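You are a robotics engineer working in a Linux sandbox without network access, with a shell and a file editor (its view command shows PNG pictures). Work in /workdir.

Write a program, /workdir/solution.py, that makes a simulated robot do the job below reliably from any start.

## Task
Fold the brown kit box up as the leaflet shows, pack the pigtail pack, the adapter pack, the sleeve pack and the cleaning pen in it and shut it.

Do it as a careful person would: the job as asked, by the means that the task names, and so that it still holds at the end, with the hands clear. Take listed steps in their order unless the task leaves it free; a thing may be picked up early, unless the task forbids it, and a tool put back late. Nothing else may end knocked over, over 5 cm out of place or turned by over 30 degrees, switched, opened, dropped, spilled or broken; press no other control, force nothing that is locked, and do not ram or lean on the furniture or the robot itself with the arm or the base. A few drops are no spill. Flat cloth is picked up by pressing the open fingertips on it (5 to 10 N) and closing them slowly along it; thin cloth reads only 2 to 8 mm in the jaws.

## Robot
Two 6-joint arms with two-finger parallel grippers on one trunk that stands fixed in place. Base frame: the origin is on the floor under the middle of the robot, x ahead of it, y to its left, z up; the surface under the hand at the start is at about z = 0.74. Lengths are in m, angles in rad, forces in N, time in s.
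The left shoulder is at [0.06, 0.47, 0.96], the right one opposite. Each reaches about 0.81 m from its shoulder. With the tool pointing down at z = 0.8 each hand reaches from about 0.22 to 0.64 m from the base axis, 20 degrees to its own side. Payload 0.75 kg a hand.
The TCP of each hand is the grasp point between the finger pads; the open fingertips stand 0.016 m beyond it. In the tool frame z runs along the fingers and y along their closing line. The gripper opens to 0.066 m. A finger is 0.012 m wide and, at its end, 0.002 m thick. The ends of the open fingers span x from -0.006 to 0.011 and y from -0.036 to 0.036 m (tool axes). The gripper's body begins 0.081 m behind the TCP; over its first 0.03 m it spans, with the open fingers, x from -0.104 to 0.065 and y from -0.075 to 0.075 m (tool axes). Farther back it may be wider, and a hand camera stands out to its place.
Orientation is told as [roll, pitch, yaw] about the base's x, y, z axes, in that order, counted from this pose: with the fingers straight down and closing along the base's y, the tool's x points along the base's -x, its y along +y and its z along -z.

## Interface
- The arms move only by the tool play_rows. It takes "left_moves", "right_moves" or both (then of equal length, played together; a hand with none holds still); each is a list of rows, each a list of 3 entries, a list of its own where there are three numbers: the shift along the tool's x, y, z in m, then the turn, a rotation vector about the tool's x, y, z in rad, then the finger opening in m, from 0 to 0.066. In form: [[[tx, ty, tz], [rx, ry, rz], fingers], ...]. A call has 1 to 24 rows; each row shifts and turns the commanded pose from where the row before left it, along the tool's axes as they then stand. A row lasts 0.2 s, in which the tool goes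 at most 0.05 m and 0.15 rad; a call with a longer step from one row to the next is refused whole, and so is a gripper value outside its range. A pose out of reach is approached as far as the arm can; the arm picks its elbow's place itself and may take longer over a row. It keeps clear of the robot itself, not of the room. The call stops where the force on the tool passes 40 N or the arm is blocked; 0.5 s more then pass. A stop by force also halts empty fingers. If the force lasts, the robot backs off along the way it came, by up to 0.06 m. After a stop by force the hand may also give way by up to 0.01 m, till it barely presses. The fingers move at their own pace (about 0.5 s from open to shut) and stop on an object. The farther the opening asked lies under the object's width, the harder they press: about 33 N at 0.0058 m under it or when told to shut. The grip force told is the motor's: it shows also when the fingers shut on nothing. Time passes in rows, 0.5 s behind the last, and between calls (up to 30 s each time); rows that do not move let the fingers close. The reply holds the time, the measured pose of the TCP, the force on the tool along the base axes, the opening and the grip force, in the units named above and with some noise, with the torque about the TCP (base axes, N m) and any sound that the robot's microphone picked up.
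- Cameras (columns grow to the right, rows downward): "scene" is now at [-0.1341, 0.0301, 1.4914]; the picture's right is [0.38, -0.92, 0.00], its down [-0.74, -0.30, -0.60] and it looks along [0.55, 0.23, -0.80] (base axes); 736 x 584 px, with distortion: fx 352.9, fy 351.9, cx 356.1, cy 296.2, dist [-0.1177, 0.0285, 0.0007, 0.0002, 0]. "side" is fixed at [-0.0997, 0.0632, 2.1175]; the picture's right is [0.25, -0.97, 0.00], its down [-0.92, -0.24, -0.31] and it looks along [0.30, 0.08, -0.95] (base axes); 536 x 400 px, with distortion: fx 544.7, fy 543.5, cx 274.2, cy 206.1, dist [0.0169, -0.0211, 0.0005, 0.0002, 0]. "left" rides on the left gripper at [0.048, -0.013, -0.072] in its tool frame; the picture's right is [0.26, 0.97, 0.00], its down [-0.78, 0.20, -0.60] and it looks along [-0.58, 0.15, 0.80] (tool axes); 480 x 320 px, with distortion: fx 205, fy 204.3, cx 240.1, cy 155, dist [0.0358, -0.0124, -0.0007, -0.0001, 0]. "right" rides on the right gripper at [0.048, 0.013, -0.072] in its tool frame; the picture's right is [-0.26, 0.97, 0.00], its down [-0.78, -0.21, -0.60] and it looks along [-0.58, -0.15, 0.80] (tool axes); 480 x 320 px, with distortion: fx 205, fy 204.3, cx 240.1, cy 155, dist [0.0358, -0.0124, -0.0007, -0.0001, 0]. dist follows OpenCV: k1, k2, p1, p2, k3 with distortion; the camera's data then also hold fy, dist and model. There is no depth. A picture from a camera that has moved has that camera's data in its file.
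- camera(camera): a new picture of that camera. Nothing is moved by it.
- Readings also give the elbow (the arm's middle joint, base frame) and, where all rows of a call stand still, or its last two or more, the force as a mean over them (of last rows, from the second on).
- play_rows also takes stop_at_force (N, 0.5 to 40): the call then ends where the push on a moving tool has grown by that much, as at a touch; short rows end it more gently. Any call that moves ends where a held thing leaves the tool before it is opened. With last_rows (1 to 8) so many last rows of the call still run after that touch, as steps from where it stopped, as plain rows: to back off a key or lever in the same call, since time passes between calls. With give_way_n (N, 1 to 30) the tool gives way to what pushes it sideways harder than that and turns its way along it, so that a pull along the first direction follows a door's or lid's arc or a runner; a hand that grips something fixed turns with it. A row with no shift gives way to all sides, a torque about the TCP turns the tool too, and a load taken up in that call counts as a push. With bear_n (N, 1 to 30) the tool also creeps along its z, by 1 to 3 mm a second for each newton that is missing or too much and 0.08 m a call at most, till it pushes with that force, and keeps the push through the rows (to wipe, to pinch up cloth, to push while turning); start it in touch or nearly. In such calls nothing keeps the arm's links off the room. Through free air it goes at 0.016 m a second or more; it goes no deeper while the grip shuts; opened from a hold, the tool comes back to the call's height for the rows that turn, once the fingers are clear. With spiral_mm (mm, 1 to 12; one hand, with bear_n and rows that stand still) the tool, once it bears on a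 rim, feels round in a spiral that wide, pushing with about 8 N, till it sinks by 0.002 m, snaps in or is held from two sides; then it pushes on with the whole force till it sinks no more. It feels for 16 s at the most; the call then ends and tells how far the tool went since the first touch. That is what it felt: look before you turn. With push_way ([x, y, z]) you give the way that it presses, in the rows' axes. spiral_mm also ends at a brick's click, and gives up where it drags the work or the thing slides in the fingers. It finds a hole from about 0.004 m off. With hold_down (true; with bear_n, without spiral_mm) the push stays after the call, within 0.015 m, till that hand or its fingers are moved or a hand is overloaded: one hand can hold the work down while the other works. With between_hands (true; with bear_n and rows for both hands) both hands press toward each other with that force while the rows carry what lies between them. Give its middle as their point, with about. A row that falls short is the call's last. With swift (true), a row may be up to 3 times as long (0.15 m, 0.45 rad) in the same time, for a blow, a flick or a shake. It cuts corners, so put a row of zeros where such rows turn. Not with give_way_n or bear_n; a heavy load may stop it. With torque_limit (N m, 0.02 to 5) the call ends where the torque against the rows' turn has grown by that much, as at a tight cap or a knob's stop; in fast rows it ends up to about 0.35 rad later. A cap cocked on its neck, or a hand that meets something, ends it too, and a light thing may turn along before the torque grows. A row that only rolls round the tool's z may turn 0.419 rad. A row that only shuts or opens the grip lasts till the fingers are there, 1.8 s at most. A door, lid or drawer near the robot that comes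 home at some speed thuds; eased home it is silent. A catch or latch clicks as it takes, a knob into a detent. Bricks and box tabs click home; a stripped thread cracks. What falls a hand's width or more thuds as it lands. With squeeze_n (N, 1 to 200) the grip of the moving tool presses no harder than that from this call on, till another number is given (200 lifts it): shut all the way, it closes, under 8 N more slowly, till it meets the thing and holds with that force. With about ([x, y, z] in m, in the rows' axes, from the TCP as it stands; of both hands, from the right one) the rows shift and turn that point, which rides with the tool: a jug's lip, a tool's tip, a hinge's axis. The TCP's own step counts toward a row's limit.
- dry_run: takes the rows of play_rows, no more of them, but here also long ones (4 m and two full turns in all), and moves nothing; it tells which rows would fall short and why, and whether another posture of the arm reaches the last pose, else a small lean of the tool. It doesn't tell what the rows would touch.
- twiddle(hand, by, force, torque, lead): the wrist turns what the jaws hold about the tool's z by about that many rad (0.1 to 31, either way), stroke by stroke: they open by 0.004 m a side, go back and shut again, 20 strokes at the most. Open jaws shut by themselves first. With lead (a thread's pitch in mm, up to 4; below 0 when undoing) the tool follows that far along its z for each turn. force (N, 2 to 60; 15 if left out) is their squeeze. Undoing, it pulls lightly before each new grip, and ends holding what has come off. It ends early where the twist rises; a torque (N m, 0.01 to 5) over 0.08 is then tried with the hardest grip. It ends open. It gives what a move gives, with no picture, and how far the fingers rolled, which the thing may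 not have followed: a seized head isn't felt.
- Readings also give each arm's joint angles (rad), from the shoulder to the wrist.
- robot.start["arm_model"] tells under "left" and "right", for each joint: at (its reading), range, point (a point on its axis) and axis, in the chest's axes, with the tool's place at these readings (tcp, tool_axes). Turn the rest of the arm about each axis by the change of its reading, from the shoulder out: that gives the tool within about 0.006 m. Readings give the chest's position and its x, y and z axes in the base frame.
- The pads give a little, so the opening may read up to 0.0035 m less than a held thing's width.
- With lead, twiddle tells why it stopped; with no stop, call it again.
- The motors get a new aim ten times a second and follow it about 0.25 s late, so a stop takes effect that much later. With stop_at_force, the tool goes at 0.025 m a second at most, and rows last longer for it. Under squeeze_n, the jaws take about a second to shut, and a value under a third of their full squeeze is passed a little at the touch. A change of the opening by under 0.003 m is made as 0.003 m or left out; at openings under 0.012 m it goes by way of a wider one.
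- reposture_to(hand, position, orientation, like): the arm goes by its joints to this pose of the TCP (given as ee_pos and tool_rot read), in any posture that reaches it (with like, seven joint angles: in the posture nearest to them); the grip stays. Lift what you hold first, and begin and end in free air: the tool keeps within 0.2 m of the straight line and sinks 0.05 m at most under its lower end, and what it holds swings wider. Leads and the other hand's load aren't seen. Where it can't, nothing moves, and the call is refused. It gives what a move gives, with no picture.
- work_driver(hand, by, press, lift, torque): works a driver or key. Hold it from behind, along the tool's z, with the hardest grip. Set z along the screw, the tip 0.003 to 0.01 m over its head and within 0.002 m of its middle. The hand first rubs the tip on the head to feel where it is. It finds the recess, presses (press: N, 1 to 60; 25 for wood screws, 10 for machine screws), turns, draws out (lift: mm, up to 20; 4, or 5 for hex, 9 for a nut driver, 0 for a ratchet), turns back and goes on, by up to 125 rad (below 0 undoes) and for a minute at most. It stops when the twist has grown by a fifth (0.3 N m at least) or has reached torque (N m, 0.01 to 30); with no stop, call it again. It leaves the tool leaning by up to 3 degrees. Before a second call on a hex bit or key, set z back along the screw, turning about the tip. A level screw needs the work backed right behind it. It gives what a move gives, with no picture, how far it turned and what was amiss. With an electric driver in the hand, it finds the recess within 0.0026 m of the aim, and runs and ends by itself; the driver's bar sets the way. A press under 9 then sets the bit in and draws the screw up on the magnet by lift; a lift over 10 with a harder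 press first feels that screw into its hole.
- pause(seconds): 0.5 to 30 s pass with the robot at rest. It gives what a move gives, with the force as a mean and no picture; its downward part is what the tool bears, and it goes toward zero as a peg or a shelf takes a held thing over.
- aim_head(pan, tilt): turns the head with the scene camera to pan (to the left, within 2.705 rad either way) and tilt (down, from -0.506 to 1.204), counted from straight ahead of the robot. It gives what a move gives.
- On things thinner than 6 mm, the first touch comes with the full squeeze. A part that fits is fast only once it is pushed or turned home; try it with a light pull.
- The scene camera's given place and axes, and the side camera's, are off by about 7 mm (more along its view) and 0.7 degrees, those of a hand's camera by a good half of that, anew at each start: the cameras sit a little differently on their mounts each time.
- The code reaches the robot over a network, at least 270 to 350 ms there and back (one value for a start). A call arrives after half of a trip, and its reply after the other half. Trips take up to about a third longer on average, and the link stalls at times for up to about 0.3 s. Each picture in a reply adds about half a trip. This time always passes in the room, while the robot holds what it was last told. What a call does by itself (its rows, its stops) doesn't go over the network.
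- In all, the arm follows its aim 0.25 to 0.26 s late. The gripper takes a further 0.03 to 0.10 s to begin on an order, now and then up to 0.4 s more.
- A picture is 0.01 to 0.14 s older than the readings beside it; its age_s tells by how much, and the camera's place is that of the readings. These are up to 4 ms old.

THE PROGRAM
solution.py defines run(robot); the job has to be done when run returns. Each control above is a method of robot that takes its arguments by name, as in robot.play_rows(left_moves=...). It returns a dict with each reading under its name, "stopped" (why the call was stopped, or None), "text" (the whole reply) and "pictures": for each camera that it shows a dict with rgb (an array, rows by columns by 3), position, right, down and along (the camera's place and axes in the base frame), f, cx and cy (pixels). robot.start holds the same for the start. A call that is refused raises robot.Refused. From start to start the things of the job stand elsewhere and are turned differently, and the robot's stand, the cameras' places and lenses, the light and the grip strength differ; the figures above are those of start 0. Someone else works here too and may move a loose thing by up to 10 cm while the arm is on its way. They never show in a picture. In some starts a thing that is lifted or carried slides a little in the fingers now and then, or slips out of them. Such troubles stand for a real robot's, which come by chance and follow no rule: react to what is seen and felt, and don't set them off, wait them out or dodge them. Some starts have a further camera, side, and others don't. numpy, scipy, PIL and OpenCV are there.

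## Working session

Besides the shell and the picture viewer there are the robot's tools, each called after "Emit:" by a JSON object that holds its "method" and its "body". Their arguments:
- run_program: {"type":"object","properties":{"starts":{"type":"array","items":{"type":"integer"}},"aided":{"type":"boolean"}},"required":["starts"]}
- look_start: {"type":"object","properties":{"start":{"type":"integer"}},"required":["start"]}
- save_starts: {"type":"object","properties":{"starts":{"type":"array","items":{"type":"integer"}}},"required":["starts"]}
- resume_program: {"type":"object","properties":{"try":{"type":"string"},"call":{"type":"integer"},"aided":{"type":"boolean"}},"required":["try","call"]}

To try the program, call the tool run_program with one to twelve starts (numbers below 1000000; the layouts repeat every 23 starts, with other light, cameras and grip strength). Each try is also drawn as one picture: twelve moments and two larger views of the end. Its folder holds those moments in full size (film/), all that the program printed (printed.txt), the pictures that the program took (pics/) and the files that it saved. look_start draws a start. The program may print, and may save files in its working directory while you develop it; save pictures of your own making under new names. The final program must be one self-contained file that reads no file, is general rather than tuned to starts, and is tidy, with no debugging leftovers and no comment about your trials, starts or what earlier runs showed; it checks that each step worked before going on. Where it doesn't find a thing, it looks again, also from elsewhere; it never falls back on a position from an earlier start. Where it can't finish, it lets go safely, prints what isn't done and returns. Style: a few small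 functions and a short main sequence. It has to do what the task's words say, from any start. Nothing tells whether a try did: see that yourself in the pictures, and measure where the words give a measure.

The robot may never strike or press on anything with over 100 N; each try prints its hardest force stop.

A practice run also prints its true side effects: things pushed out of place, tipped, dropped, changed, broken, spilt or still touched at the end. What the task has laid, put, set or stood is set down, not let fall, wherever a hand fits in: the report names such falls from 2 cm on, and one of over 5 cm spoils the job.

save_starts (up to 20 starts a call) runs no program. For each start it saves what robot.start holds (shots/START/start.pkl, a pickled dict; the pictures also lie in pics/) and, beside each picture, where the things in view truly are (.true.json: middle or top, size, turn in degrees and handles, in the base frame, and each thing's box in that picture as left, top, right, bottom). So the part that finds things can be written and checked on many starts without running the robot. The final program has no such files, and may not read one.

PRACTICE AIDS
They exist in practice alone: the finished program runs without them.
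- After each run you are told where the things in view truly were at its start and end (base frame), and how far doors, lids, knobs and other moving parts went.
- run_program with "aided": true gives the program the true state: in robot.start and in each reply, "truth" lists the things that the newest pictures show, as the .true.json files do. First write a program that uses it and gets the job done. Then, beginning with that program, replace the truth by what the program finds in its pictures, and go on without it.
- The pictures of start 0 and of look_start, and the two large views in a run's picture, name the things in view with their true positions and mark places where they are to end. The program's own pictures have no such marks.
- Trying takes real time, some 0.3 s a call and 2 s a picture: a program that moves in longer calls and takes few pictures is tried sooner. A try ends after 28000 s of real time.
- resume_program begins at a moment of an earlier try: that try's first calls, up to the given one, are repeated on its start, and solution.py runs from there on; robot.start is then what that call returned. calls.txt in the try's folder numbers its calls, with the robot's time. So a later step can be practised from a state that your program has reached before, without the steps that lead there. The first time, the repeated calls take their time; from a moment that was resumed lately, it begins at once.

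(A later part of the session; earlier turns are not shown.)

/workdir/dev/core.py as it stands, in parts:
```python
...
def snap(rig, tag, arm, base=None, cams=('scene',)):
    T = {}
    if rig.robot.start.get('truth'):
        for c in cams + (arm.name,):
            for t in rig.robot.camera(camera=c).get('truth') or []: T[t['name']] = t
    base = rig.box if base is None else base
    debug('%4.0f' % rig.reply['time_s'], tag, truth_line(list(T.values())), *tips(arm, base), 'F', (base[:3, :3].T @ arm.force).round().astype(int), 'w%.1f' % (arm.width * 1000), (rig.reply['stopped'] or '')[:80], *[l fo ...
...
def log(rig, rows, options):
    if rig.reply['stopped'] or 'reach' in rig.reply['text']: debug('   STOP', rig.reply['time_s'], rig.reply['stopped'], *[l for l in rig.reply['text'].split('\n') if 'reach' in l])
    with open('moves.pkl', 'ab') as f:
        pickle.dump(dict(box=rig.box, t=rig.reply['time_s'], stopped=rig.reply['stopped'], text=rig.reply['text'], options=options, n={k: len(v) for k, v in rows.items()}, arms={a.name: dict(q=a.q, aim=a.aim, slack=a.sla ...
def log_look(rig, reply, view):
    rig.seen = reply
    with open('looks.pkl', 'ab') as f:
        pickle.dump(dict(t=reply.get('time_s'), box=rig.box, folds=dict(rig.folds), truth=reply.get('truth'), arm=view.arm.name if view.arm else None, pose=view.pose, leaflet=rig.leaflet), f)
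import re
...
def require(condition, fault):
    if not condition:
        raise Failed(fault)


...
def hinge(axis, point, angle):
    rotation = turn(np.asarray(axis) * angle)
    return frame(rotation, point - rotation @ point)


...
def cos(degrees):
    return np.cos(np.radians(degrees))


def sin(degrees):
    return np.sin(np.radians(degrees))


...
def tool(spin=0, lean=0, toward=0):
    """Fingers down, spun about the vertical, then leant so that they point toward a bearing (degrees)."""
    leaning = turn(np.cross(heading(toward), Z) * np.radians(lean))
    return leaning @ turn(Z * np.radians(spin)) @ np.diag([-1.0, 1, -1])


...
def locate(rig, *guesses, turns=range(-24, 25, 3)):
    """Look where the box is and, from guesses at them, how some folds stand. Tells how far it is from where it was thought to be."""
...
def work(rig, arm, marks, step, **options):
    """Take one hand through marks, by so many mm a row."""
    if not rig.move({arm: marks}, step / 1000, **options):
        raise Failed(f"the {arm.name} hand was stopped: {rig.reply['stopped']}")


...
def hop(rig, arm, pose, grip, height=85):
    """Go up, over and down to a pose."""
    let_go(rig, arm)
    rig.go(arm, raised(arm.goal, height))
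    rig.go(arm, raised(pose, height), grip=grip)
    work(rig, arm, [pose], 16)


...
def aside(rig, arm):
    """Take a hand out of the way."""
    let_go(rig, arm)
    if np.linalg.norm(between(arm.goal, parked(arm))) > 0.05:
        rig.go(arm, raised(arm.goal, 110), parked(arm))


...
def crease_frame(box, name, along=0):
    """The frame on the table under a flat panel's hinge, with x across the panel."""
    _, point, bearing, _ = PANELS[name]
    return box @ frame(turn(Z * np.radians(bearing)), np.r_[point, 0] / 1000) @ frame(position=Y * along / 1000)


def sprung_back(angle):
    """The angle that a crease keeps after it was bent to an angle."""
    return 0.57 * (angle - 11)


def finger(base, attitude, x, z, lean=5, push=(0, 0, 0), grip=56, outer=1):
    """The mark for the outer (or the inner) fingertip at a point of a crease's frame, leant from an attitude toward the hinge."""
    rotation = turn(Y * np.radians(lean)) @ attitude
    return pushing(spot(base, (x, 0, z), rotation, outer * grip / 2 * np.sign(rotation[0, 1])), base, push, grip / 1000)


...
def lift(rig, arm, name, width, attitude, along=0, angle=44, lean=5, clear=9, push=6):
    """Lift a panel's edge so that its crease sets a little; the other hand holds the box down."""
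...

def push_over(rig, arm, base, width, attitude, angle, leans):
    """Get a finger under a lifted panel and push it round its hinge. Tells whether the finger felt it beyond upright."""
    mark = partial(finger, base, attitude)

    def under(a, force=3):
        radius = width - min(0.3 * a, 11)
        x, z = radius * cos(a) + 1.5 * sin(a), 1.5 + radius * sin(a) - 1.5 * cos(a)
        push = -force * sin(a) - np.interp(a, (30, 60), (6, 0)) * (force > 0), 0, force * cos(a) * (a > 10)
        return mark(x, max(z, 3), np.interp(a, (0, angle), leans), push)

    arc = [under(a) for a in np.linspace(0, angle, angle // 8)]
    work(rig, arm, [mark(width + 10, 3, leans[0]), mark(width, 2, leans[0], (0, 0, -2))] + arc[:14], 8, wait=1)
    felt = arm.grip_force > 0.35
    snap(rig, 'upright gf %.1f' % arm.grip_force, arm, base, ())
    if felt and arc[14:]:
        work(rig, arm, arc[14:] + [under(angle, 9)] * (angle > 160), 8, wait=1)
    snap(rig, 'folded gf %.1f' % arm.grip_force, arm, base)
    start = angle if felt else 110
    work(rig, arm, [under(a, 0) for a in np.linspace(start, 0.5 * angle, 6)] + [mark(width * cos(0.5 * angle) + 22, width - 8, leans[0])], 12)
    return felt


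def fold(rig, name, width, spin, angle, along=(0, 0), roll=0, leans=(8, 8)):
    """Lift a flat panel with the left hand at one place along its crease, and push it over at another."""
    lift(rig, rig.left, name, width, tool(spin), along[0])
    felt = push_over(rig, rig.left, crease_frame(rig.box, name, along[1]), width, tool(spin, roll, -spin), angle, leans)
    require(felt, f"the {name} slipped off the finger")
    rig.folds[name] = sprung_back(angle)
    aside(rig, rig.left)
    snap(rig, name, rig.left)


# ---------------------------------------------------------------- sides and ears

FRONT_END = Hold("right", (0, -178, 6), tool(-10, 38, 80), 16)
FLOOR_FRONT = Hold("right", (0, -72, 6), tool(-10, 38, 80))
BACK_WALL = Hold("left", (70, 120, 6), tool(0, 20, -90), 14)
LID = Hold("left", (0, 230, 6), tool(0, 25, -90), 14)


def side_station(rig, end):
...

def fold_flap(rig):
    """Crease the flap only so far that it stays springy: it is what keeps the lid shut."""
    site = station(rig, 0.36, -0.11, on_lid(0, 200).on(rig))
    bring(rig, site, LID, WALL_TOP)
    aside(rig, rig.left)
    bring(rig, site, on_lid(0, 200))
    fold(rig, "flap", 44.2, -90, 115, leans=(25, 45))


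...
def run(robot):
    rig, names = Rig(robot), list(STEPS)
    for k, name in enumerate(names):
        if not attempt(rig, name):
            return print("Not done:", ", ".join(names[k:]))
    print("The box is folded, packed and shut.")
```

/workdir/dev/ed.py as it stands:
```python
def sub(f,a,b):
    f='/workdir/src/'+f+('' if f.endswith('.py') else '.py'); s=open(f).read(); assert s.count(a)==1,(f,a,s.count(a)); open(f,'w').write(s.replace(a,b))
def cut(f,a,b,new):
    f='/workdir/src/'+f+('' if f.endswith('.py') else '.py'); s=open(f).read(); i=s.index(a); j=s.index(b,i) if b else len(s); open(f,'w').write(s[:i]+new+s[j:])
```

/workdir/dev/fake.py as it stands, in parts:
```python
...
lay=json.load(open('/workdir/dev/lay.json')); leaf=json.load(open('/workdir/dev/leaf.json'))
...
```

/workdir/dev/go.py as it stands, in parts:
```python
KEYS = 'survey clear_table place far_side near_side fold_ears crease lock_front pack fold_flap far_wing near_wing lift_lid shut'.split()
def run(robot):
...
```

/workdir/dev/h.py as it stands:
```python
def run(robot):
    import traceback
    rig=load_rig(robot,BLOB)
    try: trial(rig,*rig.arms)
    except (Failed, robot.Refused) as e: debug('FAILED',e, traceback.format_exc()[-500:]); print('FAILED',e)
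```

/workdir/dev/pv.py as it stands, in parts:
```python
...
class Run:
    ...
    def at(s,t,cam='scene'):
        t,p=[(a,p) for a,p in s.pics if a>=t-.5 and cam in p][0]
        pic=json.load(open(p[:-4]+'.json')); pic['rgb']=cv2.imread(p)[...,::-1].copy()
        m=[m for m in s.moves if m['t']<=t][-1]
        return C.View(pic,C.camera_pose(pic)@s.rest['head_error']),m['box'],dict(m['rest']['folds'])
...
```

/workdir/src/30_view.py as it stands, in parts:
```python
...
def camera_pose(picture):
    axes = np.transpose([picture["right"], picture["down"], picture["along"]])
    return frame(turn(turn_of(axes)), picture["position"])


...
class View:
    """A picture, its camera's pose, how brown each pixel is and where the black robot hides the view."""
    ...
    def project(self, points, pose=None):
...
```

```bash
cd /workdir/dev && python3 - <<'E'
from ed import *
sub('05_debug',"pickle.dump(dict(t=reply.get('time_s'), box","pickle.dump(dict(t=getattr(rig, 'reply', {}).get('time_s'), key=int(view.rgb.sum()), box")
E
cat > t4.py <<'E'
from pv import *
import re
from multiprocessing import Pool
C.truth_box=lambda r:''
N={'near_side':'Ls','far_side':'Rs','fold_flap':'Fl','far_wing':'Rw','near_wing':'Lw'}
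def job(run):
    r=Run(run); out=[]; step=None; now={}; first=False
    for line in open(r.d+'/log.txt'):
        if line.startswith('====='): step=line.split()[1]; first=True
        for k,a in re.findall(r'(\w+)=(-?\d+)',line): now[k]=int(a)
        m=re.match(r' *(\d+) (seated|set|flap|far side|near side|far wing|near wing)',line)
        if step not in N or not m: continue
        t=int(m.group(1)); n=step.replace('fold_','').replace('_',' ')
        if m.group(2)=='seated':
            if not first: continue
            first=False; t=[a for a,p in r.pics if a<t-3 and 'scene' in p][-1]; a=0
        else: a=now.get(N[step],0)
        v,b,f=r.at(t)
        class Rig: pass
        rig=Rig(); rig.box=b; rig.folds=dict(f); rig.look=lambda:v
        try: C.locate(rig,*({n:g} for g in (0,30,60,90))); e=rig.folds[n]
        except C.Failed: e=-99
        out.append((n,round(a),round(e),run[-2:],round(t)))
    return out
with Pool(2) as P: R=sum(P.map(job,['110_start55','110_start57','110_start58','110_start60']),[])
for n in sorted(set(r[0] for r in R)): print(n,' '.join('%d>%d%s'%(a,e,'(%s@%d)'%(r,t) if abs(a-e)>12 else '') for m,a,e,r,t in sorted(R) if m==n))
E
time python3 t4.py
```

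```text
far side 0>-2 0>-2 0>-1 0>-1 23>18 24>20 24>21 25>21 66>72 67>72 67>73 68>74
far wing 0>1 0>1 0>3 0>76(60@870) 16>74(60@901) 19>16 19>16 23>20 95>98 96>99 97>101 97>103
flap 0>-4 0>-2 0>-2 0>14(60@809) 15>14 20>56(57@834) 22>16 31>36 59>76(57@847) 62>65 64>67 65>69 67>70
near side 0>3 0>3 0>3 0>5 19>14 20>20 22>20 26>24 72>91(58@223) 73>60(55@231) 73>76 73>90(57@280)
near wing 0>-5 0>-2 0>0 0>0 15>1(55@930) 20>18 22>16 27>0(60@969) 97>60(55@950) 97>60(58@1132) 97>60(60@989) 98>60(57@991)
real	0m50.192s
user	1m37.855s
sys	0m0.239s
```

```bash
cd /workdir/dev && python3 - <<'E'
from ed import *
cut('60_fold','def push_over(','# ---------------------------------------------------------------- sides and ears','''def push_over(rig, arm, base, width, attitude, angle, leans):
    """Get a finger under a lifted panel and push it round its hinge. Tells whether the finger felt it when about upright."""
    mark = partial(finger, base, attitude)

    def under(a, force=3):
        radius = width - min(0.3 * a, 11)
        x, z = radius * cos(a) + 1.5 * sin(a), 1.5 + radius * sin(a) - 1.5 * cos(a)
        push = -force * sin(a) - np.interp(a, (30, 60), (6, 0)) * (force > 0), 0, force * cos(a) * (a > 10)
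        return mark(x, max(z, 3), np.interp(a, (0, angle), leans), push)

    angles = np.linspace(0, angle, angle // 8)
    arc, upright = [under(a) for a in angles], np.sum(angles + leans[1] < 125)
    work(rig, arm, [mark(width + 10, 3, leans[0]), mark(width, 2, leans[0], (0, 0, -2))] + arc[:upright], 8, wait=1)
    felt = arm.grip_force > 0.35
    snap(rig, 'upright gf %.1f' % arm.grip_force, arm, base, ())
    if felt:
        work(rig, arm, arc[upright:] + [under(angle, 9)] * (angle > 160), 8, wait=1)
    snap(rig, 'folded gf %.1f' % arm.grip_force, arm, base)
    start = angle if felt else angles[upright - 1]
    work(rig, arm, [under(a, 0) for a in np.linspace(start, 0.5 * angle, 6)] + [mark(width * cos(0.5 * angle) + 22, width - 8, leans[0])], 12)
    return felt


def fold(rig, name, width, spin, angle, along=(0, 0), roll=0, leans=(8, 8)):
    """Lift a flat panel with the left hand at one place along its crease, and push it over at another."""
    def pushed():
        return push_over(rig, rig.left, crease_frame(rig.box, name, along[1]), width, tool(spin, roll, -spin), angle, leans)

    ajar = name in rig.folds
    if ajar:
        hop(rig, rig.left, finger(crease_frame(rig.box, name, along[1]), tool(spin), width + 10, 12).pose, 0.056)
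    if not (ajar and pushed()):
        lift(rig, rig.left, name, width, tool(spin), along[0])
        rig.folds[name] = 20
        require(pushed(), f"the {name} slipped off the finger")
    rig.folds[name] = sprung_back(angle)
    aside(rig, rig.left)
    snap(rig, name, rig.left)


''')
E
cd .. && ./mk.py && python3 -c "
import numpy as np
for angle,l in ((132,8),(178,8),(115,45)):
    a=np.linspace(0,angle,angle//8); k=np.sum(a+l<125); print(k,a[k-1],len(a))" && python3 dev/fake.py 8 16 | tail -5
```

```text
14 114.4 16
14 110.19047619047619 22
10 79.61538461538461 14
layout 8 about 705 s adaR cleR pigR sleR (6 s)
layout 16 about 725 s draw-cle cleR pigR adaR sleR (6 s)
```

```bash
cd /workdir && python3 dev/fake.py -v 4 | tail -22 | cut -c1-200; python3 -c "
import json
l=json.load(open('dev/lay.json')); f=json.load(open('dev/leaf.json'))
print(l['4'], f['4'])
print([(k,v['brown kit box'],[round(x,2) for x in f[k]]) for k,v in l.items()])"; ls shots/4/pics
```

```text
station 0.345 0.195 [0.285 0.175] 35.0 -0.0
items {'pig': array([0.601, 0.156, 2.758]), 'ada': array([ 0.544, -0.006,  3.107]), 'sle': array([ 0.568, -0.161,  2.025]), 'cle': array([ 0.45 , -0.175, -1.274])}
blocking [(np.float64(-0.003), 'adapter pack')] [('adapter pack', array([ 0.35, -0.15]))]
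items {'pig': array([0.601, 0.156, 2.758]), 'ada': array([ 0.35 , -0.151,  3.142]), 'sle': array([ 0.568, -0.161,  2.025]), 'cle': array([ 0.45 , -0.175, -1.274])}
blocking [] []
station 0.345 0.195 [0.285 0.175] 35.0 -0.0
   pressed right 16 10.0 [-0.9  0.3  1.1]
station 0.345 0.195 [0.285 0.175] 35.0 -0.0
   pressed right 20 12.0 [-0.9  0.3  1.1]
station 0.399 0.195 [0.379 0.095] 40.0 -0.001
FAILED raise the near side the left hand does not reach the box
layout 4 about 86 s adaR (2 s)
{'brown kit box': [0.272, 0.097, 32.0], 'pigtail pack': [0.601, 0.156, 158.0], 'adapter pack': [0.544, -0.006, 178.0], 'sleeve pack': [0.568, -0.161, 116.0], 'cleaning pen': [0.45, -0.175, -73.0]} [0.38, 0.345, 0.96]
[('0', [0.378, 0.22, -21.0], [0.59, 0.14, 0.01]), ('1', [0.419, 0.138, -15.0], [0.69, 0.17, -0.06]), ('2', [0.36, 0.152, 7.0], [0.64, 0.12, 0.33]), ('3', [0.367, 0.068, 31.0], [0.69, 0.15, -0.18]), ('4', [0.272, 0.097, 32.0], [0.38, 0.34, 0.96]), ('5', [0.323, 0.05, -24.0], [0.61, -0.01, 0.18]), ('6', [0.318, 0.203, 25.0], [0.61, 0.22, -0.18]), ('7', [0.398, 0.134, 4.0], [0.65, 0.24, -0.12]), ('8', [0.283, 0.143, 4.0], [0.59, 0.09, -0.23]), ('9', [0.345, 0.05, 16.0], [0.59, 0.13, 0.1]), ('10', [0.395, 0.222, 4.0], [0.68, 0.21, 0.01]), ('11', [0.401, 0.119, -13.0], [0.66, 0.18, 0]), ('12', [0.375, 0.16, 11.0], [0.53, 0.15, 0.06]), ('13', [0.249, 0.192, -2.0], [0.56, 0.12, 0.01]), ('14', [0.359, 0.162, 22.0], [0.56, 0.23, 0.14]), ('15', [0.378, 0.188, 29.0], [0.62, 0.22, 0.07]), ('16', [0.315, 0.001, 33.0], [0.56, 0.12, 0.1]), ('17', [0.394, 0.193, 7.0], [0.6, 0.25, 0.1]), ('18', [0.326, 0.26, -12.0], [0.6, 0.27, 0.34]), ('19', [0.372, 0.156, 9.0], [0.66, 0.27, -0.07]), ('20', [0.302, 0.184, 17.0], [0.55, 0.27, -0.15]), ('21', [0.351, 0.104, 30.0], [0.55, 0.21, 0.18]), ('22', [0.314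, 0.131, -14.0], [0.55, 0.35, -0.01])]
000_left.json
000_left.png
000_left.true.json
000_right.json
000_right.png
000_right.true.json
000_scene.json
000_scene.png
000_scene.true.json
000_side.json
000_side.png
000_side.true.json
```

View /workdir/shots/4/pics/000_side.png

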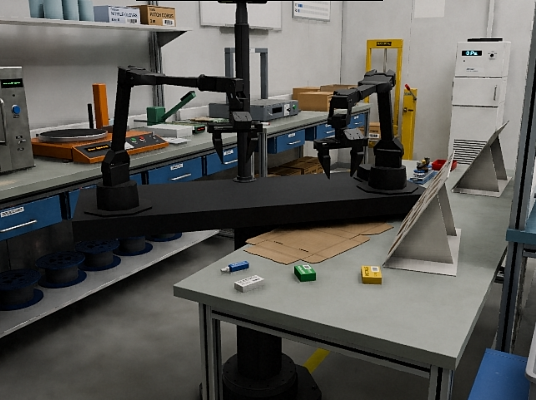

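```bash
cd /workdir/dev && cat > t5.py <<'E'
from pv import *
ims=[]
for n in sys.argv[1:]:
    p='/workdir/shots/%s/pics/000_scene.png'%n; pic=json.load(open(p[:-4]+'.json')); pic['rgb']=cv2.imread(p)[...,::-1].copy()
    v=C.View(pic,C.camera_pose(pic))
    x,y=np.meshgrid(np.arange(.85,0.05,-.002),np.arange(.6,-.45,-.002),indexing='ij')
    px=v.project(np.stack([x,y,x*0+.74],-1)).astype(np.float32); im=cv2.remap(v.rgb[...,::-1].copy(),px[...,0],px[...,1],cv2.INTER_LINEAR)
    for a in np.arange(.1,.81,.1):
        for b in np.arange(-.4,.51,.1): cv2.circle(im,(int((.6-b)/.002),int((.85-a)/.002)),3 if abs(b)<.01 or abs(a-.4)<.01 else 1,(0,0,255),-1)
    ims.append(im)
cv2.imwrite('a.png',np.vstack([np.hstack(ims[k:k+3]) for k in range(0,len(ims),3)]))
E
python3 t5.py 4 16 18
```

```text
(no output)
```

View /workdir/dev/a.png

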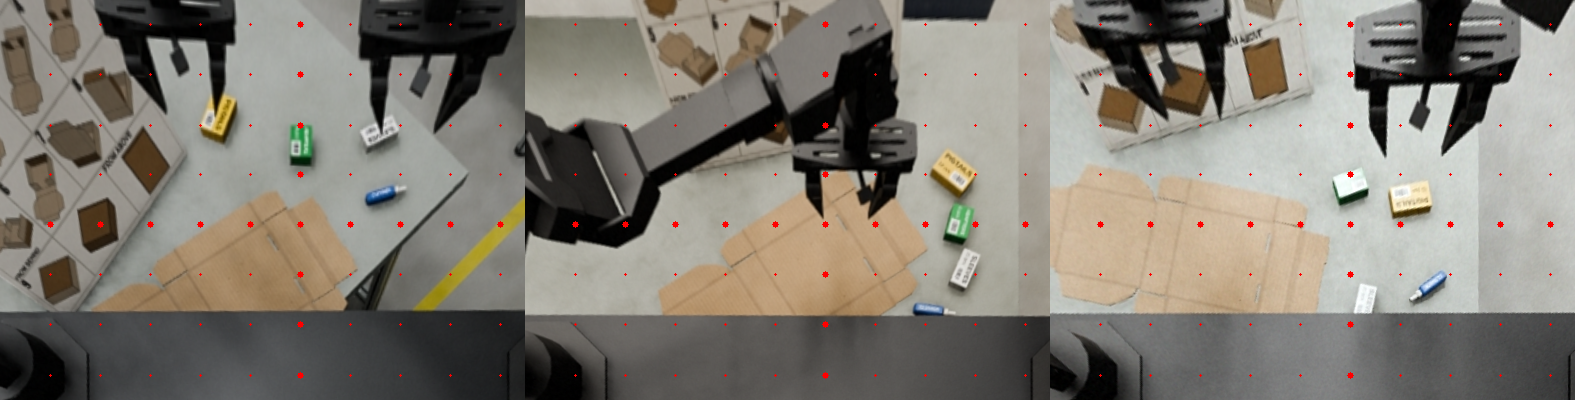

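Emit:
{"method": "run_program", "body": {"starts": [69,75,76,77,79,82,84,85,86,87,89,91], "aided": true}}

```text
start 69: the program ran to its end; ended at 1233 s after 699 calls; force stops 3, the hardest at 46 N; side effects: none; picture: runs/111_start69/film.png
truly, at the start (base frame, m): brown kit box middle [0.378, 0.22, 0.741], turned -21.0 degrees; pigtail pack middle [0.481, -0.012, 0.75], turned -12.0 degrees; brown kit box inside top [0.379, 0.221, 0.743], turned -21.0 degrees; adapter pack middle [0.443, -0.102, 0.751], turned 118.0 degrees; sleeve pack middle [0.244, -0.035, 0.749], turned -13.0 degrees; cleaning pen middle [0.29, -0.108, 0.749], turned 3.0 degrees; brown kit box right back ear middle [0.53, 0.287, 0.741], turned to 0.0 degrees (shut 90.0, open 0.0); brown kit box back wall middle [0.42, 0.33, 0.741], turned to -0.0 degrees (shut 90.0, open 0.0); brown kit box right lid wing middle [0.562, 0.401, 0.741], turned to 0.0 degrees (shut 90.0, open 0.0); brown kit box lid middle [0.46, 0.436, 0.741], turned to 0.0 degrees (shut 90.0, open 0.0); brown kit box right side middle [0.488, 0.178, 0.741], turned to 0.0 degrees (shut 90.0, open 0.0); brown kit box inner wall middle [0.315, 0.054, 0.741], turned to -0.0 degrees (shut 90.0, open 0.0); brown kit box left back ear middle [0.31, 0.372, 0.741], turned to 0.0 degrees (shut 90.0, open 0.0); brown kit box left lid wing middle [0.361, 0.477, 0.741], turned to 0.0 degrees (shut 90.0, open 0.0); brown kit box wall top middle [0.325, 0.081, 0.741], turned to -0.0 degrees (shut 90.0, open 0.0); brown kit box lid flap middle [0.499, 0.537, 0.741], turned to 0.0 degrees (shut 90.0, open 0.0)
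truly, at the end (base frame, m): brown kit box middle [0.377, -0.096, 0.741], turned 2.0 degrees; pigtail pack middle [0.338, -0.123, 0.753], turned -89.0 degrees; brown kit box inside top [0.377, -0.094, 0.743], turned 2.0 degrees; adapter pack middle [0.339, -0.054, 0.754], turned 91.0 degrees; sleeve pack middle [0.412, -0.131, 0.752], turned -88.0 degrees; cleaning pen middle [0.381, -0.077, 0.752], turned -89.0 degrees; brown kit box wall top middle [0.38, -0.184, 0.795], turned to 86.1 degrees (shut 90.0, open 0.0); brown kit box left front ear middle [0.317, -0.186, 0.768], turned to 89.6 degrees (shut 90.0, open 0.0); brown kit box front wall middle [0.38, -0.188, 0.768], turned to 89.5 degrees (shut 90.0, open 0.0); brown kit box lid flap middle [0.38, -0.176, 0.773], turned to 87.6 degrees (shut 90.0, open 0.0); brown kit box inner wall middle [0.38, -0.181, 0.769], turned to 93.1 degrees (shut 90.0, open 0.0); brown kit box right front ear middle [0.442, -0.182, 0.768], turned to 89.6 degrees (shut 90.0, open 0.0); brown kit box left lid wing middle [0.292, -0.095, 0.774], turned to 96.2 degrees (shut 90.0, open 0.0); brown kit box left side middle [0.285, -0.099, 0.768], turned to 89.2 degrees (shut 90.0, open 0.0); brown kit box lid middle [0.377, -0.089, 0.795], turned to 92.0 degrees (shut 90.0, open 0.0); brown kit box right lid wing middle [0.462, -0.09, 0.774], turned to 96.1 degrees (shut 90.0, open 0.0)
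truly, parts that move: brown kit box right back ear turns from 90 (shut) to 0 (open) degrees: 0 at the start, 0 to 172 on the way, 89.6 at the end; brown kit box back wall turns from 90 (shut) to 0 (open) degrees: -0 at the start, -0.5 to 90.5 on the way, 87.6 at the end; brown kit box right lid wing turns from 90 (shut) to 0 (open) degrees: 0 at the start, 0 to 172 on the way, 96.1 at the end; brown kit box lid turns from 90 (shut) to 0 (open) degrees: 0 at the start, -1.2 to 92.1 on the way, 92 at the end; brown kit box right side turns from 90 (shut) to 0 (open) degrees: 0 at the start, 0 to 125 on the way, 89.2 at the end; brown kit box inner wall turns from 90 (shut) to 0 (open) degrees: -0 at the start, -0 to 110.4 on the way, 93.1 at the end; brown kit box left back ear turns from 90 (shut) to 0 (open) degrees: 0 at the start, -0.1 to 169.6 on the way, 89.5 at the end; brown kit box left lid wing turns from 90 (shut) to 0 (open) degrees: 0 at the start, 0 to 172 on the way, 96.2 at the end
done

start 75: the program ran to its end; ended at 688 s after 384 calls; force stops 0; side effects: none; picture: runs/111_start75/film.png
truly, at the start (base frame, m): brown kit box middle [0.318, 0.203, 0.741], turned 25.0 degrees; pigtail pack middle [0.599, -0.069, 0.75], turned 142.0 degrees; brown kit box inside top [0.317, 0.205, 0.743], turned 25.0 degrees; adapter pack middle [0.494, -0.012, 0.751], turned 74.0 degrees; sleeve pack middle [0.241, -0.071, 0.749], turned 107.0 degrees; cleaning pen middle [0.378, -0.127, 0.749], turned 47.0 degrees; brown kit box right side middle [0.425, 0.254, 0.741], turned to 0.0 degrees (shut 90.0, open 0.0); brown kit box right back ear middle [0.375, 0.36, 0.741], turned to 0.0 degrees (shut 90.0, open 0.0); leaflet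 middle [0.674, 0.215, 0.873], turned -94.0 degrees; brown kit box right front ear middle [0.475, 0.147, 0.741], turned to -0.0 degrees (shut 90.0, open 0.0); brown kit box back wall middle [0.268, 0.31, 0.741], turned to -0.0 degrees (shut 90.0, open 0.0); brown kit box inner wall middle [0.393, 0.043, 0.741], turned to -0.0 degrees (shut 90.0, open 0.0); brown kit box right lid wing middle [0.316, 0.462, 0.741], turned to 0.0 degrees (shut 90.0, open 0.0); brown kit box left front ear middle [0.261, 0.047, 0.741], turned to -0.0 degrees (shut 90.0, open 0.0); brown kit box wall top middle [0.381, 0.069, 0.741], turned to -0.0 degrees (shut 90.0, open 0.0); brown kit box front wall middle [0.368, 0.096, 0.741], turned to -0.0 degrees (shut 90.0, open 0.0)
truly, at the end (base frame, m): brown kit box middle [0.361, 0.196, 0.742], turned -4.0 degrees; pigtail pack middle [0.599, -0.069, 0.75], turned 142.0 degrees; brown kit box inside top [0.361, 0.198, 0.743], turned -4.0 degrees; adapter pack middle [0.422, -0.174, 0.751], turned 43.0 degrees; sleeve pack middle [0.277, -0.106, 0.749], turned 180.0 degrees; cleaning pen middle [0.378, -0.127, 0.749], turned 47.0 degrees; brown kit box left back ear middle [0.292, 0.289, 0.777], turned to 91.4 degrees (shut 90.0, open 0.0); brown kit box left lid wing middle [0.27, 0.438, 0.742], turned to 0.1 degrees (shut 90.0, open 0.0); brown kit box left side middle [0.259, 0.204, 0.766], turned to 67.2 degrees (shut 90.0, open 0.0); brown kit box back wall middle [0.369, 0.314, 0.741], turned to -0.0 degrees (shut 90.0, open 0.0); brown kit box right back ear middle [0.446, 0.277, 0.779], turned to 93.3 degrees (shut 90.0, open 0.0); brown kit box lid middle [0.378, 0.427, 0.741], turned to -0.0 degrees (shut 90.0, open 0.0);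 brown kit box inner wall middle [0.352, 0.081, 0.815], turned to -0.4 degrees (shut 90.0, open 0.0); brown kit box left front ear middle [0.277, 0.104, 0.777], turned to 70.9 degrees (shut 90.0, open 0.0); brown kit box lid flap middle [0.385, 0.535, 0.742], turned to 0.0 degrees (shut 90.0, open 0.0); brown kit box right lid wing middle [0.485, 0.422, 0.742], turned to 0.1 degrees (shut 90.0, open 0.0)
truly, parts that move: brown kit box right side turns from 90 (shut) to 0 (open) degrees: 0 at the start, 0 to 121.7 on the way, 60.9 at the end; brown kit box right back ear turns from 90 (shut) to 0 (open) degrees: 0 at the start, 0 to 172 on the way, 93.3 at the end; brown kit box right front ear turns from 90 (shut) to 0 (open) degrees: -0 at the start, -0 to 120.2 on the way, 67.2 at the end; brown kit box back wall turns from 90 (shut) to 0 (open) degrees: -0 at the start, -0.1 to -0 on the way, -0 at the end; brown kit box inner wall turns from 90 (shut) to 0 (open) degrees: -0 at the start, -1.1 to 15 on the way, -0.4 at the end; brown kit box right lid wing turns from 90 (shut) to 0 (open) degrees: 0 at the start, 0 to 0.1 on the way, 0.1 at the end; brown kit box left front ear turns from 90 (shut) to 0 (open) degrees: -0 at the start, -1.2 to 120.6 on the way, 70.9 at the end; brown kit box wall top turns from 90 (shut) to 0 (open) degrees: -0 at the start, -0.1 to 114.7 on the way, 53.2 at the end
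Could not lock the front wall: the front wall is not pinned.
Could not lock the front wall: the front wall is not pinned.
Could not lock the front wall: the front wall is not pinned.
Could not lock the front wall: the front wall is not pinned.
NOT DONE lock_front

start 76: the program ran to its end; ended at 604 s after 317 calls; force stops 0; side effects: none; picture: runs/111_start76/film.png
truly, at the start (base frame, m): brown kit box middle [0.398, 0.134, 0.741], turned 4.0 degrees; pigtail pack middle [0.546, -0.128, 0.75], turned 83.0 degrees; brown kit box inside top [0.398, 0.136, 0.743], turned 4.0 degrees; adapter pack middle [0.391, -0.226, 0.751], turned 18.0 degrees; sleeve pack middle [0.463, -0.126, 0.749], turned 102.0 degrees; cleaning pen middle [0.318, -0.105, 0.749], turned -67.0 degrees; brown kit box left side middle [0.28, 0.125, 0.741], turned to 0.0 degrees (shut 90.0, open 0.0); brown kit box left front ear middle [0.289, 0.008, 0.741], turned to -0.0 degrees (shut 90.0, open 0.0); brown kit box left back ear middle [0.271, 0.242, 0.741], turned to 0.0 degrees (shut 90.0, open 0.0); brown kit box front wall middle [0.407, 0.016, 0.741], turned to -0.0 degrees (shut 90.0, open 0.0); brown kit box back wall middle [0.389, 0.252, 0.741], turned to -0.0 degrees (shut 90.0, open 0.0); brown kit box wall top middle [0.409, -0.013, 0.741], turned to -0.0 degrees (shut 90.0, open 0.0); brown kit box inner wall middle [0.411, -0.043, 0.741], turned to -0.0 degrees (shut 90.0, open 0.0); brown kit box right side middle [0.515, 0.143, 0.741], turned to 0.0 degrees (shut 90.0, open 0.0); brown kit box right front ear middle [0.524, 0.026, 0.741], turned to -0.0 degrees (shut 90.0, open 0.0); brown kit box right back ear middle [0.506, 0.261, 0.741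], turned to 0.0 degrees (shut 90.0, open 0.0)
truly, at the end (base frame, m): brown kit box middle [0.354, 0.243, 0.742], turned -3.0 degrees; pigtail pack middle [0.546, -0.128, 0.75], turned 83.0 degrees; brown kit box inside top [0.354, 0.244, 0.743], turned -3.0 degrees; adapter pack middle [0.391, -0.226, 0.751], turned 18.0 degrees; sleeve pack middle [0.463, -0.126, 0.749], turned 102.0 degrees; cleaning pen middle [0.37, -0.136, 0.749], turned -1.0 degrees; brown kit box left back ear middle [0.287, 0.334, 0.776], turned to 91.2 degrees (shut 90.0, open 0.0); brown kit box left side middle [0.254, 0.248, 0.767], turned to 71.4 degrees (shut 90.0, open 0.0); brown kit box right back ear middle [0.434, 0.325, 0.777], turned to 93.1 degrees (shut 90.0, open 0.0); brown kit box back wall middle [0.361, 0.361, 0.741], turned to -0.0 degrees (shut 90.0, open 0.0); brown kit box left lid wing middle [0.259, 0.483, 0.742], turned to 0.1 degrees (shut 90.0, open 0.0); brown kit box lid middle [0.366, 0.474, 0.741], turned to 0.0 degrees (shut 90.0, open 0.0); brown kit box left front ear middle [0.273, 0.145, 0.775], turned to 61.4 degrees (shut 90.0, open 0.0); brown kit box right side middle [0.456, 0.237, 0.766], turned to 67.1 degrees (shut 90.0, open 0.0); brown kit box right lid wing middle [0.474, 0.471, 0.742], turned to 0.1 degrees (shut 90.0, open 0.0); brown kit box right front ear middle [0.426, 0.138, 0.776], turned to 64.3 degrees (shut 90.0, open 0.0)
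truly, parts that move: brown kit box left side turns from 90 (shut) to 0 (open) degrees: 0 at the start, 0 to 131.4 on the way, 71.4 at the end; brown kit box left front ear turns from 90 (shut) to 0 (open) degrees: -0 at the start, -0 to 116.1 on the way, 61.4 at the end; brown kit box left back ear turns from 90 (shut) to 0 (open) degrees: 0 at the start, 0 to 168.9 on the way, 91.2 at the end; brown kit box front wall turns from 90 (shut) to 0 (open) degrees: -0 at the start, -0.4 to 11.2 on the way, 0.9 at the end; brown kit box back wall turns from 90 (shut) to 0 (open) degrees: -0 at the start, -0.1 to -0 on the way, -0 at the end; brown kit box wall top turns from 90 (shut) to 0 (open) degrees: -0 at the start, -0.3 to 14.2 on the way, 0.4 at the end; brown kit box inner wall turns from 90 (shut) to 0 (open) degrees: -0 at the start, -0.2 to 13.3 on the way, 0.2 at the end; brown kit box right side turns from 90 (shut) to 0 (open) degrees: 0 at the start, 0 to 124 on the way, 67.1 at the end
Could not crease the wall top: the right hand does not reach [0.352 0.069 0.781].
Could not crease the wall top: the right hand does not reach [0.351 0.068 0.764].
Could not crease the wall top: the right hand does not reach [0.351 0.069 0.764].
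Could not crease the wall top: the right hand does not reach [0.35  0.069 0.764].
NOT DONE crease

start 77: the program ran to its end; ended at 1109 s after 647 calls; force stops 0; side effects: none; picture: runs/111_start77/film.png
truly, at the start (base frame, m): brown kit box middle [0.283, 0.143, 0.741], turned 4.0 degrees; pigtail pack middle [0.247, -0.232, 0.75], turned 170.0 degrees; brown kit box inside top [0.283, 0.144, 0.743], turned 4.0 degrees; adapter pack middle [0.311, -0.126, 0.751], turned -109.0 degrees; sleeve pack middle [0.509, -0.272, 0.749], turned -128.0 degrees; cleaning pen middle [0.441, -0.178, 0.749], turned -49.0 degrees; brown kit box right front ear middle [0.409, 0.033, 0.741], turned to -0.0 degrees (shut 90.0, open 0.0); brown kit box front wall middle [0.291, 0.025, 0.741], turned to -0.0 degrees (shut 90.0, open 0.0); brown kit box wall top middle [0.293, -0.005, 0.741], turned to -0.0 degrees (shut 90.0, open 0.0); brown kit box inner wall middle [0.295, -0.035, 0.741], turned to -0.0 degrees (shut 90.0, open 0.0); brown kit box right side middle [0.401, 0.151, 0.741], turned to 0.0 degrees (shut 90.0, open 0.0); brown kit box left side middle [0.165, 0.135, 0.741], turned to -0.0 degrees (shut 90.0, open 0.0); brown kit box right back ear middle [0.393, 0.268, 0.741], turned to 0.0 degrees (shut 90.0, open 0.0); brown kit box back wall middle [0.275, 0.261, 0.741], turned to -0.0 degrees (shut 90.0, open 0.0); leaflet middle [0.682, 0.064, 0.873], turned -108.0 degrees; brown kit box left back ear middle [0.157, 0.252, 0.741], turned to 0.0 degrees (shut 90.0, open 0.0)
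truly, at the end (base frame, m): brown kit box middle [0.374, -0.115, 0.741], turned -2.0 degrees; pigtail pack middle [0.336, -0.139, 0.753], turned 86.0 degrees; brown kit box inside top [0.374, -0.114, 0.743], turned -2.0 degrees; adapter pack middle [0.342, -0.071, 0.754], turned -94.0 degrees; sleeve pack middle [0.413, -0.145, 0.752], turned -93.0 degrees; cleaning pen middle [0.382, -0.117, 0.752], turned -93.0 degrees; brown kit box wall top middle [0.371, -0.204, 0.794], turned to 94.0 degrees (shut 90.0, open 0.0); brown kit box front wall middle [0.371, -0.207, 0.768], turned to 89.5 degrees (shut 90.0, open 0.0); brown kit box lid flap middle [0.371, -0.196, 0.772], turned to 87.3 degrees (shut 90.0, open 0.0); brown kit box inner wall middle [0.371, -0.2, 0.768], turned to 85.2 degrees (shut 90.0, open 0.0); brown kit box right front ear middle [0.433, -0.206, 0.768], turned to 89.6 degrees (shut 90.0, open 0.0); brown kit box left lid wing middle [0.29, -0.109, 0.774], turned to 96.5 degrees (shut 90.0, open 0.0); brown kit box left side middle [0.283, -0.112, 0.768], turned to 89.7 degrees (shut 90.0, open 0.0); brown kit box lid middle [0.374, -0.108, 0.794], turned to 92.4 degrees (shut 90.0, open 0.0); brown kit box right lid wing middle [0.459, -0.115, 0.774], turned to 96.4 degrees (shut 90.0, open 0.0); brown kit box right side middle [0.466, -0.119, 0.768], turned to 89.7 degrees (shut 90.0, open 0.0)
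truly, parts that move: brown kit box right front ear turns from 90 (shut) to 0 (open) degrees: -0 at the start, -0 to 117.1 on the way, 89.6 at the end; brown kit box front wall turns from 90 (shut) to 0 (open) degrees: -0 at the start, -0.1 to 90.5 on the way, 89.5 at the end; brown kit box wall top turns from 90 (shut) to 0 (open) degrees: -0 at the start, -0.1 to 112.7 on the way, 94 at the end; brown kit box inner wall turns from 90 (shut) to 0 (open) degrees: -0 at the start, -2.8 to 106.9 on the way, 85.2 at the end; brown kit box right side turns from 90 (shut) to 0 (open) degrees: 0 at the start, 0 to 125.4 on the way, 89.7 at the end; brown kit box left side turns from 90 (shut) to 0 (open) degrees: -0 at the start, -0 to 132.9 on the way, 89.7 at the end; brown kit box right back ear turns from 90 (shut) to 0 (open) degrees: 0 at the start, 0 to 172 on the way, 89.5 at the end; brown kit box back wall turns from 90 (shut) to 0 (open) degrees: -0 at the start, -0.5 to 90.5 on the way, 87.6 at the end
done

start 79: the program ran to its end; ended at 1631 s after 917 calls; force stops 0; side effects: none; picture: runs/111_start79/film.png
truly, at the start (base frame, m): brown kit box middle [0.395, 0.222, 0.741], turned 4.0 degrees; pigtail pack middle [0.546, -0.124, 0.75], turned -32.0 degrees; brown kit box inside top [0.395, 0.224, 0.743], turned 4.0 degrees; adapter pack middle [0.57, -0.025, 0.751], turned -37.0 degrees; sleeve pack middle [0.349, -0.163, 0.749], turned -117.0 degrees; cleaning pen middle [0.34, -0.056, 0.749], turned -97.0 degrees; brown kit box left side middle [0.278, 0.213, 0.741], turned to 0.0 degrees (shut 90.0, open 0.0); brown kit box back wall middle [0.387, 0.34, 0.741], turned to -0.0 degrees (shut 90.0, open 0.0);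 brown kit box front wall middle [0.404, 0.104, 0.741], turned to -0.0 degrees (shut 90.0, open 0.0); brown kit box right side middle [0.513, 0.231, 0.741], turned to 0.0 degrees (shut 90.0, open 0.0); brown kit box wall top middle [0.406, 0.074, 0.741], turned to -0.0 degrees (shut 90.0, open 0.0); brown kit box left back ear middle [0.269, 0.331, 0.741], turned to 0.0 degrees (shut 90.0, open 0.0); brown kit box left front ear middle [0.286, 0.096, 0.741], turned to -0.0 degrees (shut 90.0, open 0.0); brown kit box right back ear middle [0.505, 0.348, 0.741], turned to 0.0 degrees (shut 90.0, open 0.0); brown kit box right front ear middle [0.522, 0.113, 0.741], turned to -0.0 degrees (shut 90.0, open 0.0); brown kit box inner wall middle [0.408, 0.045, 0.741], turned to -0.0 degrees (shut 90.0, open 0.0)
truly, at the end (base frame, m): brown kit box middle [0.391, -0.104, 0.741], turned 0.0 degrees; pigtail pack middle [0.352, -0.133, 0.753], turned -92.0 degrees; brown kit box inside top [0.391, -0.102, 0.743], turned 0.0 degrees; adapter pack middle [0.442, -0.099, 0.754], turned -95.0 degrees; sleeve pack middle [0.432, -0.148, 0.766], turned -91.0 degrees; cleaning pen middle [0.397, -0.097, 0.752], turned -92.0 degrees; brown kit box wall top middle [0.39, -0.192, 0.794], turned to 94.2 degrees (shut 90.0, open 0.0); brown kit box left front ear middle [0.329, -0.192, 0.767], turned to 89.6 degrees (shut 90.0, open 0.0); brown kit box front wall middle [0.39, -0.196, 0.768], turned to 89.5 degrees (shut 90.0, open 0.0); brown kit box lid flap middle [0.39, -0.184, 0.773], turned to 86.4 degrees (shut 90.0, open 0.0); brown kit box inner wall middle [0.39, -0.189, 0.768], turned to 86.1 degrees (shut 90.0, open 0.0); brown kit box right front ear middle [0.453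, -0.192, 0.768], turned to 89.6 degrees (shut 90.0, open 0.0); brown kit box left lid wing middle [0.306, -0.1, 0.774], turned to 96.6 degrees (shut 90.0, open 0.0); brown kit box left side middle [0.3, -0.104, 0.768], turned to 91.1 degrees (shut 90.0, open 0.0); brown kit box lid middle [0.391, -0.097, 0.795], turned to 92.3 degrees (shut 90.0, open 0.0)
truly, parts that move: brown kit box left side turns from 90 (shut) to 0 (open) degrees: 0 at the start, 0 to 134.8 on the way, 91.1 at the end; brown kit box back wall turns from 90 (shut) to 0 (open) degrees: -0 at the start, -0.9 to 90.5 on the way, 87.6 at the end; brown kit box front wall turns from 90 (shut) to 0 (open) degrees: -0 at the start, -0.5 to 92.7 on the way, 89.5 at the end; brown kit box right side turns from 90 (shut) to 0 (open) degrees: 0 at the start, 0 to 123.8 on the way, 89.7 at the end; brown kit box wall top turns from 90 (shut) to 0 (open) degrees: -0 at the start, -0.1 to 110.6 on the way, 94.2 at the end; brown kit box left back ear turns from 90 (shut) to 0 (open) degrees: 0 at the start, -1.3 to 168.5 on the way, 89.5 at the end; brown kit box left front ear turns from 90 (shut) to 0 (open) degrees: -0 at the start, -1.3 to 119.4 on the way, 89.6 at the end; brown kit box right back ear turns from 90 (shut) to 0 (open) degrees: 0 at the start, 0 to 172 on the way, 89.5 at the end
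Could not pack the items: not packed: pigtail pack, cleaning pen, sleeve pack.
Could not fold the flap: the box could not be slid.
done

start 82: the program ran to its end; ended at 1319 s after 752 calls; force stops 1, the hardest at 40 N; side effects: none; picture: runs/111_start82/film.png
truly, at the start (base frame, m): brown kit box middle [0.249, 0.192, 0.741], turned -2.0 degrees; pigtail pack middle [0.479, 0.066, 0.75], turned 141.0 degrees; brown kit box inside top [0.249, 0.194, 0.743], turned -2.0 degrees; adapter pack middle [0.409, -0.168, 0.751], turned 13.0 degrees; sleeve pack middle [0.269, -0.157, 0.749], turned -69.0 degrees; cleaning pen middle [0.368, -0.037, 0.749], turned -175.0 degrees; brown kit box right side middle [0.367, 0.187, 0.741], turned to 0.0 degrees (shut 90.0, open 0.0); brown kit box right back ear middle [0.372, 0.305, 0.741], turned to 0.0 degrees (shut 90.0, open 0.0); brown kit box right front ear middle [0.362, 0.07, 0.741], turned to -0.0 degrees (shut 90.0, open 0.0); brown kit box inner wall middle [0.242, 0.015, 0.741], turned to -0.0 degrees (shut 90.0, open 0.0); brown kit box back wall middle [0.254, 0.31, 0.741], turned to -0.0 degrees (shut 90.0, open 0.0); brown kit box front wall middle [0.244, 0.074, 0.741], turned to -0.0 degrees (shut 90.0, open 0.0); brown kit box wall top middle [0.243, 0.044, 0.741], turned to -0.0 degrees (shut 90.0, open 0.0); brown kit box right lid wing middle [0.367, 0.422, 0.741], turned to 0.0 degrees (shut 90.0, open 0.0); leaflet middle [0.667, 0.137, 0.873], turned -91.0 degrees; brown kit box left side middle [0.131, 0.197, 0.741], turned to 0.0 degrees (shut 90.0, open 0.0)
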